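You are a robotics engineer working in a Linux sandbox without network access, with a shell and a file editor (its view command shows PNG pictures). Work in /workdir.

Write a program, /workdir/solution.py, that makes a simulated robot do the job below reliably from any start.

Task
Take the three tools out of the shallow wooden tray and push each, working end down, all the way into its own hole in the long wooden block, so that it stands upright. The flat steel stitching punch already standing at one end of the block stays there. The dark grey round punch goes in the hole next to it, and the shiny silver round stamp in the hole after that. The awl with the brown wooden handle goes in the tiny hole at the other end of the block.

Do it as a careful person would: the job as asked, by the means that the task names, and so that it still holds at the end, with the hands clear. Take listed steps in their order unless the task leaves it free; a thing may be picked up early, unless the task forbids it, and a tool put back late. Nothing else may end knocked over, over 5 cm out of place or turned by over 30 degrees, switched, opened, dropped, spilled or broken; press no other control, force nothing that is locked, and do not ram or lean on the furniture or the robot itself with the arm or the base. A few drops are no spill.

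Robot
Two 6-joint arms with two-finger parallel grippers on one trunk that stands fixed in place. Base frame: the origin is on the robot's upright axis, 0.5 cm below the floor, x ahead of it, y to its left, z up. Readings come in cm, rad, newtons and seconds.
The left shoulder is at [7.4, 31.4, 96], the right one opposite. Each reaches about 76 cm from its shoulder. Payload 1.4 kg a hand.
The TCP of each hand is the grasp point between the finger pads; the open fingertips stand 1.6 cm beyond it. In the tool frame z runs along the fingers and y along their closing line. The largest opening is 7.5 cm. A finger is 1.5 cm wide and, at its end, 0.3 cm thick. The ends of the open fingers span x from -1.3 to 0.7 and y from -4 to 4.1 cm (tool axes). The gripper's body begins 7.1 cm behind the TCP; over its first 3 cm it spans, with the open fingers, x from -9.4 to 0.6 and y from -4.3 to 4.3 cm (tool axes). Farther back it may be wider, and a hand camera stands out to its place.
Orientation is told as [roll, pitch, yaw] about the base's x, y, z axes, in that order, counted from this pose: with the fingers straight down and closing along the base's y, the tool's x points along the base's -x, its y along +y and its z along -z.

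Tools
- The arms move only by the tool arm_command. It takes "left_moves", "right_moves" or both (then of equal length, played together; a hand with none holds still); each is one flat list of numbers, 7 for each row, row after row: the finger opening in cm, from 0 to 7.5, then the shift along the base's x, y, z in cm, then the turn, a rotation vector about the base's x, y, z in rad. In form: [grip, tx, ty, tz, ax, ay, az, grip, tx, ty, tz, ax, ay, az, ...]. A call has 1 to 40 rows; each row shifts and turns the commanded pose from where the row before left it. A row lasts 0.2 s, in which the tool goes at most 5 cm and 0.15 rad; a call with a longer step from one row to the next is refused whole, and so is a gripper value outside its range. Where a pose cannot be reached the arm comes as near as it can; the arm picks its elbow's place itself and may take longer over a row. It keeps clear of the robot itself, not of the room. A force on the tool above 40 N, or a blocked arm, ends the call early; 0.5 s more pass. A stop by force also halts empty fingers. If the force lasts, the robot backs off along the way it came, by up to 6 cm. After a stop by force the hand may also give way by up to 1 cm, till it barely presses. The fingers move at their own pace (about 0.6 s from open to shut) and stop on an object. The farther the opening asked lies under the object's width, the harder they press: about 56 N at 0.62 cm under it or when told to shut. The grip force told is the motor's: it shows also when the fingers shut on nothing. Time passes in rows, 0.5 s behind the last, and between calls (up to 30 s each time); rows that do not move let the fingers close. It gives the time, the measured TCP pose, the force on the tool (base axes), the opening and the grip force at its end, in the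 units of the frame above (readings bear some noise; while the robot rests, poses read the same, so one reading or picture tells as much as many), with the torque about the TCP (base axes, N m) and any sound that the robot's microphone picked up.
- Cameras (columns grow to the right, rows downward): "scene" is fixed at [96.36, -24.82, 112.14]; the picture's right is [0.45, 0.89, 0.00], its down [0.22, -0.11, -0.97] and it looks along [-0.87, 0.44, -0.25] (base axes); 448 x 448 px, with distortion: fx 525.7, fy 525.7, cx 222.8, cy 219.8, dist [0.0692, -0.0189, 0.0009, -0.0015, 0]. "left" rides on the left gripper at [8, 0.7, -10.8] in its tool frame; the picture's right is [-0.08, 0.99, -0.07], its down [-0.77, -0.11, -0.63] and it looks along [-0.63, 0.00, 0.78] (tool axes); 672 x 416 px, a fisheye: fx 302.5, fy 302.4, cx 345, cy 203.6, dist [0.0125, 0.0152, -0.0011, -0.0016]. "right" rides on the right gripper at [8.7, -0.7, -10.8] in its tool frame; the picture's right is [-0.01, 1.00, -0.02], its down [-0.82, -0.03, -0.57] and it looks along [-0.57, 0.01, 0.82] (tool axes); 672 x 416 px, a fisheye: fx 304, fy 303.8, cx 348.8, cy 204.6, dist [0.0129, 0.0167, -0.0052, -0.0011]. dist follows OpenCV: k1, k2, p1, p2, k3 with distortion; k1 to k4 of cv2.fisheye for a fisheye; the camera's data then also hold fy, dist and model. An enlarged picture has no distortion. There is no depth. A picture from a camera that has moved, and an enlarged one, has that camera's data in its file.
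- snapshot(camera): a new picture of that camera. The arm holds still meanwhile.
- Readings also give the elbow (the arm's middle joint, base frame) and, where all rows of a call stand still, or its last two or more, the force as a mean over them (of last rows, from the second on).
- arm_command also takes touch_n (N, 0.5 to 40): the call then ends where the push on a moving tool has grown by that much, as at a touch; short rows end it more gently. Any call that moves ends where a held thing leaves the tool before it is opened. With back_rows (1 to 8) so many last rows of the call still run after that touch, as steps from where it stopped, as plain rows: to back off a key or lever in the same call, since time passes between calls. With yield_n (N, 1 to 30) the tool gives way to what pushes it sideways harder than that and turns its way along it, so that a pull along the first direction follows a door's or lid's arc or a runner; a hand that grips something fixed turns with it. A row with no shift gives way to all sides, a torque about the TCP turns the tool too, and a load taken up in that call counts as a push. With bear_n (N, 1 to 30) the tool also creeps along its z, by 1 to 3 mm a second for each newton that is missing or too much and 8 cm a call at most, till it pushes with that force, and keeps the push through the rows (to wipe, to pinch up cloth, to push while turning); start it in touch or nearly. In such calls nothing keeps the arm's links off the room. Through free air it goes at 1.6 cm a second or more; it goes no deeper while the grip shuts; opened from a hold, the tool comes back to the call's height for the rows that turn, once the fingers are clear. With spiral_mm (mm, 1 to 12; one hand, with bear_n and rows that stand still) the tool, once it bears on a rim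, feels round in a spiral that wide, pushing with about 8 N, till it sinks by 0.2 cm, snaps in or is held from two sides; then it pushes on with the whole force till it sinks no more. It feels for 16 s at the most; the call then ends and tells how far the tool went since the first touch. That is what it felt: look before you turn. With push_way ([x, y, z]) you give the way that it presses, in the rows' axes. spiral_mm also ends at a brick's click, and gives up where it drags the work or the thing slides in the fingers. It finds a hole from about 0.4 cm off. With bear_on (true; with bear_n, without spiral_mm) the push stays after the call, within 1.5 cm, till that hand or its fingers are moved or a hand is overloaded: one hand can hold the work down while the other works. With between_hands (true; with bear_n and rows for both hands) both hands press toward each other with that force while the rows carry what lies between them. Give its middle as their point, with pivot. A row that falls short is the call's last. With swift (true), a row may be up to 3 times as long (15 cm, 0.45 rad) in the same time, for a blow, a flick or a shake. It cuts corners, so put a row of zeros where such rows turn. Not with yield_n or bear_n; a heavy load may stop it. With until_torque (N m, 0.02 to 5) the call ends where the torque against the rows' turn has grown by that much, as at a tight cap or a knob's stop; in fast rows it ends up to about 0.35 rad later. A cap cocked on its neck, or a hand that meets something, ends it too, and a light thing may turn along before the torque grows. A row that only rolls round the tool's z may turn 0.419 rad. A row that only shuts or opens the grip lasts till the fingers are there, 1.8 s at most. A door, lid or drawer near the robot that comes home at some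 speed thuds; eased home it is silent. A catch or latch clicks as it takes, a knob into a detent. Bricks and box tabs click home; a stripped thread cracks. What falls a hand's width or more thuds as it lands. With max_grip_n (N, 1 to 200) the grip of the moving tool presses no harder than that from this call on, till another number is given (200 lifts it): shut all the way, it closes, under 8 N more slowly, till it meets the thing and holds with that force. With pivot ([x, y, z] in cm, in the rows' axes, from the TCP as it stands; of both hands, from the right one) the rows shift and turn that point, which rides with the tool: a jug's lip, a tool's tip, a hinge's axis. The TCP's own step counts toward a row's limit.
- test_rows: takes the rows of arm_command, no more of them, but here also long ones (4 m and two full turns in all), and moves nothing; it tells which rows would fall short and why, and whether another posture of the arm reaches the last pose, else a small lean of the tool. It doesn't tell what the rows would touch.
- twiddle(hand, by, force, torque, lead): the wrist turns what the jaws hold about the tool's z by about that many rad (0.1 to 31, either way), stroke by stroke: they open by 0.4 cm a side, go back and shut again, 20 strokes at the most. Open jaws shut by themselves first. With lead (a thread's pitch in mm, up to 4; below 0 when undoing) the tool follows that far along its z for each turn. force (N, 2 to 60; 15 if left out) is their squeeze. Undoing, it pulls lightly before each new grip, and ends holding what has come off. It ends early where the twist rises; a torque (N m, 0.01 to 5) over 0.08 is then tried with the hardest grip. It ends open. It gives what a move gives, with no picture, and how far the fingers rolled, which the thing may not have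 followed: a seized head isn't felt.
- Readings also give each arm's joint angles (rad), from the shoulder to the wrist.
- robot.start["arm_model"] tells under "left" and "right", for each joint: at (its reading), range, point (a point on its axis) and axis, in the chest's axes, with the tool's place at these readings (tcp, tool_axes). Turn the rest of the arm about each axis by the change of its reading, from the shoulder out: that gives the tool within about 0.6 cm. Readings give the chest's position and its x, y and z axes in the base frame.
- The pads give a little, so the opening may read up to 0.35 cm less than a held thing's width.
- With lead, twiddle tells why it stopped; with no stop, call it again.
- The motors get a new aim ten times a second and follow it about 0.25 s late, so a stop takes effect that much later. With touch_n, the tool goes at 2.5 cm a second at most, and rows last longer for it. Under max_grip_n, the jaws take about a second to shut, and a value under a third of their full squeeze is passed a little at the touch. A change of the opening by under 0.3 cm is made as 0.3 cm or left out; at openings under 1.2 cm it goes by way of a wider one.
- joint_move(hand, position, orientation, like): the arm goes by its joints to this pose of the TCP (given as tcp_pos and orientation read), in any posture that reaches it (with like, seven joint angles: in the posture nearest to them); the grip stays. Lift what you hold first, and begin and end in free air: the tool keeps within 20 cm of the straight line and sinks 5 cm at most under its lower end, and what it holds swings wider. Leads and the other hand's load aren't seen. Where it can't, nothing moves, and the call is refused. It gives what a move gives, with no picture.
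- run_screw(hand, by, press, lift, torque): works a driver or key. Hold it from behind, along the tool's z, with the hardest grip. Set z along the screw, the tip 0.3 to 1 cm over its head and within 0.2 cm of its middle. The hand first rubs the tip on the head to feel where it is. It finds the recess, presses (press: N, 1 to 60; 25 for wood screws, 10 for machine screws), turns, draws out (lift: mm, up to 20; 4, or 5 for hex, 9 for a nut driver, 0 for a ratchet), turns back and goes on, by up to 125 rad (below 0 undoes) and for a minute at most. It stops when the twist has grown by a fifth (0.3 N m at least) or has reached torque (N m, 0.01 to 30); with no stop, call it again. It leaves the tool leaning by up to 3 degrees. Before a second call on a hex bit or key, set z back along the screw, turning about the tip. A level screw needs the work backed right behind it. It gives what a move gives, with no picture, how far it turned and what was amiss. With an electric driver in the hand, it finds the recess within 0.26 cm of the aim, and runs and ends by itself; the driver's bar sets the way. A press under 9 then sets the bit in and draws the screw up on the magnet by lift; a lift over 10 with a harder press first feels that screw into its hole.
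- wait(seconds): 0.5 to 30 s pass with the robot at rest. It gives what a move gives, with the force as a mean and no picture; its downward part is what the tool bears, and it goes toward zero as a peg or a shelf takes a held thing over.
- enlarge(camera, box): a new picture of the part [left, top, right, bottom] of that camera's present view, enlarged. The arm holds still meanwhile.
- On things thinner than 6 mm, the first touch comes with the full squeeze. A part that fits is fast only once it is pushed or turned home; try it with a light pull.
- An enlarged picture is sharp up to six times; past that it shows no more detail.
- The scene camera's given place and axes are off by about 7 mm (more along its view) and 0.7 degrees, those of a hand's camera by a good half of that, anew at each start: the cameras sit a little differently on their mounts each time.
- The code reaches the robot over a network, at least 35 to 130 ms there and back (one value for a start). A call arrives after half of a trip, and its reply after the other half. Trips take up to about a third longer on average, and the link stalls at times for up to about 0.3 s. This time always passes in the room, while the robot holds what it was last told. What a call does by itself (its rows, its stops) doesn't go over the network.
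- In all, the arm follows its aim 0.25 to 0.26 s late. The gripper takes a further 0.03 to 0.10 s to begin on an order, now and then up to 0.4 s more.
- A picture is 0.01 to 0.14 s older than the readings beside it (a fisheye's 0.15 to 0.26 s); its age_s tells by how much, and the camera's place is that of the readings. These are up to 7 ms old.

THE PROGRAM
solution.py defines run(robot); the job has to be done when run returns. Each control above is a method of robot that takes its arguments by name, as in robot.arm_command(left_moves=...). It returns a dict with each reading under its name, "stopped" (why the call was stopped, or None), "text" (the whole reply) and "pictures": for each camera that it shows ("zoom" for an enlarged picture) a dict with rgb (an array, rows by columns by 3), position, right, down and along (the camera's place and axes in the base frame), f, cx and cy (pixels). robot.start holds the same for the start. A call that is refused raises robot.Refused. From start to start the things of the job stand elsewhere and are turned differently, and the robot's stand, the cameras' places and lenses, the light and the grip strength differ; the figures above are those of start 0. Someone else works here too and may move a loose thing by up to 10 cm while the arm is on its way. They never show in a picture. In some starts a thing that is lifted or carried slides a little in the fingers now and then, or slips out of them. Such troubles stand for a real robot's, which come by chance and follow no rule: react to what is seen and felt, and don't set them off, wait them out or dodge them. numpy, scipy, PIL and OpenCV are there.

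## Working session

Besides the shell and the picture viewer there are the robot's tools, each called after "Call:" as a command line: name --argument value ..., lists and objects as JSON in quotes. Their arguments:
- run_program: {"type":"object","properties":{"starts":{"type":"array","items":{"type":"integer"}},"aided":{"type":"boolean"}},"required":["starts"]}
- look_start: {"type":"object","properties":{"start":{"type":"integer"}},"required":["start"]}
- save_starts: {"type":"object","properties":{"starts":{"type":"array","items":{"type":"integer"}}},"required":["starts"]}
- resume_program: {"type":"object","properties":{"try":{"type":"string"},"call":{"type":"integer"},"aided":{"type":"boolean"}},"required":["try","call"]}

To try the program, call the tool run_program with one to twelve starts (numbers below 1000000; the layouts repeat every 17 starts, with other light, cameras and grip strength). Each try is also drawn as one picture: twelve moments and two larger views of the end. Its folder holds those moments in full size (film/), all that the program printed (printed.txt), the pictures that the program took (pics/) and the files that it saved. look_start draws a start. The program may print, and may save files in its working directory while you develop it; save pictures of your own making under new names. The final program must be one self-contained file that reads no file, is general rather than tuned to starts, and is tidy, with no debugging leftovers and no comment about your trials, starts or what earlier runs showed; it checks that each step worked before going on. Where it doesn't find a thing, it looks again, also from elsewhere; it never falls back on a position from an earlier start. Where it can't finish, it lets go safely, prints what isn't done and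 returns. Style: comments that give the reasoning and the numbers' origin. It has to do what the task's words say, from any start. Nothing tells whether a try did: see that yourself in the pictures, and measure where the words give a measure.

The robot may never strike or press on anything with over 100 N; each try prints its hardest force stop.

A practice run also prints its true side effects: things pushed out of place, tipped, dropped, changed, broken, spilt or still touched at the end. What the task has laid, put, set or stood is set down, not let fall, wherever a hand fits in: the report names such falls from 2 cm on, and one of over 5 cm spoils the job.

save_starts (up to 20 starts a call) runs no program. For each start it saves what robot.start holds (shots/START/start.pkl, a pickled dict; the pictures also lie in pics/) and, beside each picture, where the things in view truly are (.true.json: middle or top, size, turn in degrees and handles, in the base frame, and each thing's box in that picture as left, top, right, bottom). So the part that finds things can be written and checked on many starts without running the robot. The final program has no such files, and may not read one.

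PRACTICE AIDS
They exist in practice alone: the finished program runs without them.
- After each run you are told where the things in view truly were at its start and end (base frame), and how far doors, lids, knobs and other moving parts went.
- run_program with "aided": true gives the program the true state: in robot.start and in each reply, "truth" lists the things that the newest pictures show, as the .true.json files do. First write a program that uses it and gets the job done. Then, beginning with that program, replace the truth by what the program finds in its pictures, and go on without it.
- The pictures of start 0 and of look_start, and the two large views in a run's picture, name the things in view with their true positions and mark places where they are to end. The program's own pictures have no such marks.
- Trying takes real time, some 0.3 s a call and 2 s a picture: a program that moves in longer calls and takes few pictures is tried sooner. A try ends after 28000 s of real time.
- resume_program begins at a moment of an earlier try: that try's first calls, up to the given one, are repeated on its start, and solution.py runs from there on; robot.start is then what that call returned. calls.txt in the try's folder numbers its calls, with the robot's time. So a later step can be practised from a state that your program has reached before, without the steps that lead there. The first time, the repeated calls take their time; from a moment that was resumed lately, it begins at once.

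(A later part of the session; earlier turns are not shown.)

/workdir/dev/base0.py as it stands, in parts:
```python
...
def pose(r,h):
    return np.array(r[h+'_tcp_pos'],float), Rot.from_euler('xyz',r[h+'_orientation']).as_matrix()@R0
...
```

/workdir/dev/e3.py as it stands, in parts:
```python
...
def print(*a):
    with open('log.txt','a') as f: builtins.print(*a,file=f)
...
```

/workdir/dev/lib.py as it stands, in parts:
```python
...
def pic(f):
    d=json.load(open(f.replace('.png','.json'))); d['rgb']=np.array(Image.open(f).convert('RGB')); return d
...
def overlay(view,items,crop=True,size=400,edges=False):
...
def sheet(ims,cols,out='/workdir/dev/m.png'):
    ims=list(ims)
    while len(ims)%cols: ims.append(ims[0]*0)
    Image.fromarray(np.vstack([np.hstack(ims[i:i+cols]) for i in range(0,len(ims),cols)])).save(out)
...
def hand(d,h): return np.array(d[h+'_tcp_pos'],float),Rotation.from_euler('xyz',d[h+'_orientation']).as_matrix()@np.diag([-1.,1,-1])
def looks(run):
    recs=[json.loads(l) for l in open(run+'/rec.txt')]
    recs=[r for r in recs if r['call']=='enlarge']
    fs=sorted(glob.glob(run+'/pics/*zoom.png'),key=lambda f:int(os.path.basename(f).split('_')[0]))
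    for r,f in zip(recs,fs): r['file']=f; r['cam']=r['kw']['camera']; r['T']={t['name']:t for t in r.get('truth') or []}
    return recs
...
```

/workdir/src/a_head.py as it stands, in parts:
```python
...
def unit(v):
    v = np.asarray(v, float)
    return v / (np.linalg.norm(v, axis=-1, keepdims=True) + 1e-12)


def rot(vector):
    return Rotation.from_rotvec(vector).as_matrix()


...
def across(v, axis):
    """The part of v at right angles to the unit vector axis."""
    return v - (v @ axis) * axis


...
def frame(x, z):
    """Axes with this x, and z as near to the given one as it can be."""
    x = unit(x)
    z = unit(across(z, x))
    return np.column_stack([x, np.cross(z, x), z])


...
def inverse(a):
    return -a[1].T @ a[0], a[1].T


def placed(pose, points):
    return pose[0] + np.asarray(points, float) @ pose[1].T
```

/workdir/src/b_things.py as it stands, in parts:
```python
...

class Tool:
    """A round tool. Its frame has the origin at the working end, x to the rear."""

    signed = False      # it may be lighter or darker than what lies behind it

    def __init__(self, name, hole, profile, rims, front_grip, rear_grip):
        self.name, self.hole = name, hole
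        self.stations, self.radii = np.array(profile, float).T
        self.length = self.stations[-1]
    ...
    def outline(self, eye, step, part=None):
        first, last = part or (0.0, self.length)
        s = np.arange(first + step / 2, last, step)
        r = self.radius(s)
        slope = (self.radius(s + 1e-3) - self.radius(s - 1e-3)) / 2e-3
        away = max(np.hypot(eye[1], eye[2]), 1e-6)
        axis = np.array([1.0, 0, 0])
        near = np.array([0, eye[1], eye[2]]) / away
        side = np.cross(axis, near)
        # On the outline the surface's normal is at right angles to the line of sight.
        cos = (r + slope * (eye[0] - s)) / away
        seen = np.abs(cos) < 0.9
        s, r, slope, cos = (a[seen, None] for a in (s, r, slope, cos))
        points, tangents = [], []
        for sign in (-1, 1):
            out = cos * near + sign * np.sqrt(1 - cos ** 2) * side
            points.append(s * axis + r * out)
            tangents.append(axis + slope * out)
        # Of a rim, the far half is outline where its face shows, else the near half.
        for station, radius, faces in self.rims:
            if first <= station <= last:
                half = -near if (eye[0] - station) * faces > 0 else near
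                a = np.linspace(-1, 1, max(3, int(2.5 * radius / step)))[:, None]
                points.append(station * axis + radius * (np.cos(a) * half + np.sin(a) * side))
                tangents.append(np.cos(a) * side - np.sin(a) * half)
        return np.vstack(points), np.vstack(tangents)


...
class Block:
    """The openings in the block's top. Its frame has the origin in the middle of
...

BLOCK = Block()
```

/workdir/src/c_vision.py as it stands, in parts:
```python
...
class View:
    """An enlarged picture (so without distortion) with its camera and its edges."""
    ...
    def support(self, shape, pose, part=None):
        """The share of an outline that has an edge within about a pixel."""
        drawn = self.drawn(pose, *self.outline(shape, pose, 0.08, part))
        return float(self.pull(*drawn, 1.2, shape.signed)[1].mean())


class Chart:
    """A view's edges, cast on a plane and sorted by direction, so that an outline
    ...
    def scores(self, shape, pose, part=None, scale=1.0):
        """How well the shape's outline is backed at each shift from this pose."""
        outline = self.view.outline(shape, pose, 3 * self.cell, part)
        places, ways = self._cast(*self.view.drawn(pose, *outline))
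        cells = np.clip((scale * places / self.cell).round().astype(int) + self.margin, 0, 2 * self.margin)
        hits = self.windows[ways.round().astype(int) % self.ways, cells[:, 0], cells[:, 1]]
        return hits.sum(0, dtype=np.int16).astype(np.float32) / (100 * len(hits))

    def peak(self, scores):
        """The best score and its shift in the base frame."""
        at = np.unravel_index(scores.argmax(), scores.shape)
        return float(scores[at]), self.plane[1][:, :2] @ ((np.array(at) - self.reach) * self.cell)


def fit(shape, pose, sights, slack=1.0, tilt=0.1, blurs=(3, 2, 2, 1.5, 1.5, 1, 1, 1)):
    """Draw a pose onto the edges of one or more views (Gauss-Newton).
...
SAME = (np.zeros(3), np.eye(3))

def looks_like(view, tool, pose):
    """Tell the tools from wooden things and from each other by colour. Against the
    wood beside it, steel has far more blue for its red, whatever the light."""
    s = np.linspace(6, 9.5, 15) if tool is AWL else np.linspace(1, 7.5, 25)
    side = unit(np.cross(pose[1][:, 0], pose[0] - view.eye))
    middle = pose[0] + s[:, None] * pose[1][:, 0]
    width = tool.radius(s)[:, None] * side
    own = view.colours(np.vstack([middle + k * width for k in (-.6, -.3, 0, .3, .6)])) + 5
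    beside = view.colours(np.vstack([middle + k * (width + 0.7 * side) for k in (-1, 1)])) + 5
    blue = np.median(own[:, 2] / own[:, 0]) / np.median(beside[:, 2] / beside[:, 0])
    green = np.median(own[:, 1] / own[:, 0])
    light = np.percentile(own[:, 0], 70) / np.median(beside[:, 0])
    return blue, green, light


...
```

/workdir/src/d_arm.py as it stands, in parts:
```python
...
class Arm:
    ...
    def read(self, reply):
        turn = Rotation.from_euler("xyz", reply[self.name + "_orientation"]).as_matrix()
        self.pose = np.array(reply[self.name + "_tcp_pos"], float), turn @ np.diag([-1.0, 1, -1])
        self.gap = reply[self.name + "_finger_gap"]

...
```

View /workdir/dev/m.png

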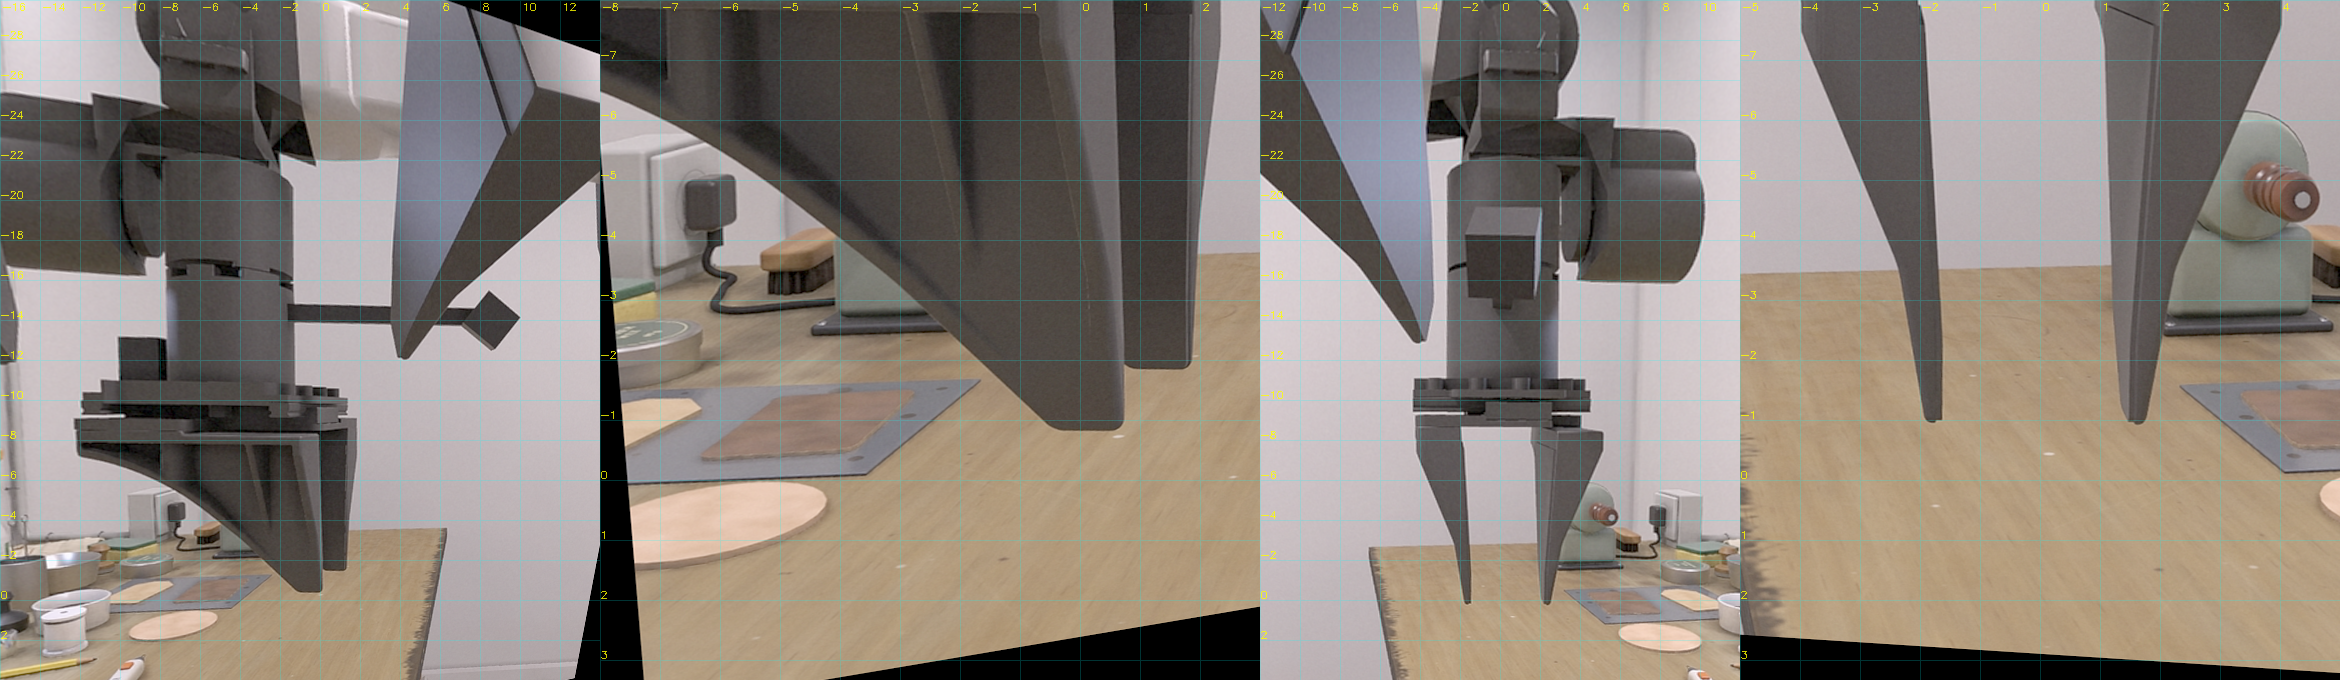

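```bash
cd /workdir && python - <<'EOF'
s=open('src/b_things.py').read()
s=s.replace('''BLOCK = Block()
''','''BLOCK = Block()


class Fingers:
    """The wide open fingers as their own camera sees them, in the tool frame."""

    signed = True       # black plastic
    # Along the outer front edge, over the tip and back along the inner rear edge;
    # y counts from the pad.
    EDGE = np.array([(.55, 1.3, -2.9), (.55, .62, -.9), (.55, .33, 1.2), (.5, .2, 1.58), (.5, .03, 1.58),
                     (.3, 0, 1.6), (-.5, 0, 1.6), (-3.6, 0, -1.3)])

    def __init__(self, gap):
        self.gap = gap

    def outline(self, eye, step, part=None):
        edge = self.EDGE + [0, self.gap / 2, 0]
        return traced([edge, edge[::-1] * [1, -1, 1]], step)
''')
old=s[s.index("        points, tangents = [], []\n        for index in part"):s.index("\n\nBLOCK = Block()")]
s=s.replace(old,'''        a = np.linspace(0, 2 * np.pi, 97) + 0.01
        out = np.column_stack([np.cos(a), np.sin(a), 0 * a])
        rings = []
        for index in part:
            x, length, width, *radii = self.HOLES[index]
            r = np.where(out[:, :1] < 0, *radii)
            rings.append([x, 0, 0] + np.sign(out) * ([length / 2, width / 2, 0] - r) + r * out)
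        return traced(rings, step)
''')
s=s.replace('''class Tool:''','''def traced(lines, step):
    """An outline along these lines of corner points."""
    points, tangents = [], []
    for line in lines:
        way = np.r_[0, np.cumsum(np.linalg.norm(np.diff(line, axis=0), axis=1))]
        at = np.linspace(0, way[-1], max(10, int(way[-1] / step)), endpoint=False)
        here, ahead = (np.column_stack([np.interp(w, way, c) for c in line.T]) for w in (at, at + 0.01))
        points.append(here)
        tangents.append(unit(ahead - here))
    return np.vstack(points), np.vstack(tangents)


class Tool:''')
open('src/b_things.py','w').write(s)
s=open('src/c_vision.py').read()
s=s.replace('''def looks_like(''','''def seek(view, shape, pose, part, reach, swing, depth):
    """The best backed pose near a guess: shifted across the line of sight by up to
    `reach`, turned about it by up to `swing`, and nearer or farther by up to `depth`."""
    points = placed(pose, view.outline(shape, pose, 0.3, part)[0])
    middle = (points.min(0) + points.max(0)) / 2
    size, distance = np.linalg.norm(points - middle, axis=1).max(), np.linalg.norm(view.eye - middle)
    toward = (view.eye - middle) / distance
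    cell = max(2 * distance / view.f, reach / 50)
    chart = Chart(view, (middle, frame(across(view.axes[:, 0], toward), toward)), reach, 1.5 * size, cell, shape.signed)
    step = 2.5 * cell / size

    def steps(limit):
        return step * np.arange(-round(limit / step), round(limit / step) + 1)

    best = (-np.inf, pose)
    for angle, scale in itertools.product(steps(swing), 1 + steps(depth / distance)):
        turned = turned_about(pose, middle, angle * toward)
        score, shift = chart.peak(chart.scores(shape, turned, part, scale))
        if score > best[0]:
            best = score, (turned[0] - middle + view.eye + (middle + shift - view.eye) / scale, turned[1])
    return best[1]


def looks_like(''')
open('src/c_vision.py','w').write(s)
s=open('src/a_head.py').read()
s+='''def turned_about(pose, point, vector):
    turn = rot(vector)
    return point + turn @ (pose[0] - point), turn @ pose[1]


'''
open('src/a_head.py','w').write(s)
EOF
cat > dev/t4.py <<'EOF'
exec(open('/workdir/dev/lib.py').read())
ims=[];D=[]
for s in [0,2,3,4,6,7,8,12]:
    R=looks(f'runs/007_start{s}')
    for i in (2,6,7,5,8,9):
        r=R[i]; v=View(pic(r['file'])); H=hand(r,r['cam']); F=Fingers(r[r['cam']+'_finger_gap']); t=time.time()
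        p=seek(v,F,H,None,1.2,0,1.2); p=fit(F,p,[(v,SAME,None)],tilt=1e-4)
        print(s,r['cam'],F.gap,round(v.support(F,p),2),-placed(inverse(H),p[0]),placed(inverse(H),v.eye),round(time.time()-t,2))
        D.append((v,F,p,H))
        if s in (0,4) and i in (2,7,5): ims.append(overlay(v,[(F,p,None)],size=600))
sheet(ims,3)
EOF
python dev/t4.py
```

```text
0 right 7.5 0.54 [-0.08  0.06  0.08] [  8.72  -0.67 -10.99] 0.11
0 right 7.5 0.5 [-0.06  0.06  0.04] [  8.69  -0.67 -10.96] 0.07
0 right 3.24 0.55 [-0.14  0.09  0.14] [  8.7   -0.7  -10.96] 0.05
0 left 7.5 0.48 [-0.32 -0.23  0.34] [  8.04   0.68 -10.7 ] 0.07
0 left 7.5 0.52 [-0.35 -0.23  0.35] [  8.08   0.67 -10.71] 0.08
0 left 3.22 0.57 [-0.35 -0.24  0.33] [  8.06   0.66 -10.73] 0.05
2 right 7.5 0.54 [-0.56 -0.19  0.81] [  8.59  -0.66 -10.88] 0.09
2 right 7.5 0.54 [-0.54 -0.18  0.8 ] [  8.56  -0.66 -10.87] 0.07
2 right 3.18 0.59 [-0.64 -0.21  0.89] [  8.59  -0.62 -10.88] 0.05
2 left 7.5 0.54 [-0.33  0.34 -0.24] [  8.61   0.53 -10.61] 0.07
2 left 7.5 0.61 [-0.36  0.33 -0.27] [  8.62   0.52 -10.6 ] 0.07
2 left 3.24 0.63 [-0.41  0.31 -0.24] [  8.64   0.52 -10.59] 0.05
3 right 7.5 0.48 [-0.43  0.62  0.73] [  8.5   -1.01 -11.03] 0.08
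3 right 7.5 0.49 [-0.43  0.62  0.75] [  8.51  -1.   -11.05] 0.07
3 right 3.17 0.58 [-0.49  0.6   0.75] [  8.52  -0.98 -11.  ] 0.06
3 left 7.5 0.55 [-0.18 -0.1   0.08] [  8.09   0.22 -10.29] 0.1
3 left 7.5 0.53 [-0.13 -0.17  0.09] [  8.03   0.25 -10.33] 0.07
3 left 3.17 0.63 [-0.14 -0.18  0.09] [  8.04   0.28 -10.32] 0.05
4 right 7.51 0.58 [ 0.39  0.37 -0.18] [  7.75  -1.09 -10.8 ] 0.08
4 right 7.51 0.59 [ 0.34  0.32 -0.18] [  7.79  -1.06 -10.81] 0.07
4 right 3.26 0.61 [ 0.33  0.32 -0.18] [  7.79  -1.06 -10.81] 0.05
4 left 7.51 0.53 [-0.05 -0.26 -0.45] [  7.82   0.12 -10.33] 0.08
4 left 7.51 0.56 [-0.01 -0.25 -0.46] [  7.79   0.09 -10.31] 0.07
4 left 3.16 0.58 [-0.08 -0.24 -0.43] [  7.8    0.1  -10.31] 0.05
6 right 7.49 0.54 [ 0.02 -0.02  0.36] [  8.09  -1.09 -11.01] 0.07
6 right 7.49 0.55 [-0.04 -0.07  0.42] [  8.11  -1.1  -11.1 ] 0.07
6 right 3.22 0.62 [-0.04 -0.04  0.36] [  8.09  -1.12 -11.06] 0.05
6 left 7.49 0.48 [ 0.14 -0.11  0.03] [  8.47   0.32 -10.68] 0.08
6 left 7.49 0.56 [ 0.15 -0.13  0.04] [  8.44   0.35 -10.7 ] 0.07
6 left 3.22 0.54 [ 0.16 -0.13 -0.01] [  8.44   0.34 -10.67] 0.05
7 right 7.5 0.58 [-0.35  0.2   0.47] [  8.49  -1.01 -10.95] 0.07
7 right 7.5 0.49 [-0.36  0.22  0.43] [  8.5   -1.05 -10.92] 0.08
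7 right 3.16 0.55 [-0.4   0.22  0.46] [  8.5   -1.04 -10.92] 0.06
7 left 7.5 0.67 [ 0.18  0.21 -0.29] [  7.84   1.02 -10.46] 0.08
7 left 7.5 0.48 [ 0.18  0.17 -0.26] [  7.84   1.05 -10.43] 0.07
7 left 3.22 0.64 [ 0.16  0.15 -0.23] [  7.83   1.06 -10.44] 0.05
8 right 7.5 0.54 [-0.11  0.05  0.57] [  7.94  -0.77 -10.84] 0.08
8 right 7.5 0.55 [-0.09  0.09  0.59] [  7.94  -0.81 -10.88] 0.06
8 right 3.25 0.65 [-0.09  0.09  0.54] [  7.91  -0.81 -10.84] 0.05
8 left 7.5 0.6 [-0.08  0.12  0.05] [  8.46   0.57 -10.33] 0.06
8 left 7.5 0.57 [-0.06  0.08  0.07] [  8.45   0.6  -10.34] 0.07
8 left 3.2 0.58 [-0.12  0.08  0.11] [  8.44   0.58 -10.34] 0.06
12 right 7.49 0.62 [-0.04  0.03 -0.27] [  8.1   -0.38 -10.77] 0.09
12 right 7.49 0.64 [-0.03  0.01 -0.29] [  8.11  -0.36 -10.73] 0.08
12 right 3.23 0.67 [-0.08  0.02 -0.26] [  8.1   -0.36 -10.75] 0.06
12 left 7.49 0.54 [-0.56 -0.63  0.01] [  8.13   1.33 -10.37] 0.08
12 left 7.49 0.54 [-0.61 -0.64 -0.03] [  8.17   1.35 -10.31] 0.07
12 left 3.23 0.37 [-0.38 -0.7  -0.81] [  8.15   1.36 -10.32] 0.05
```

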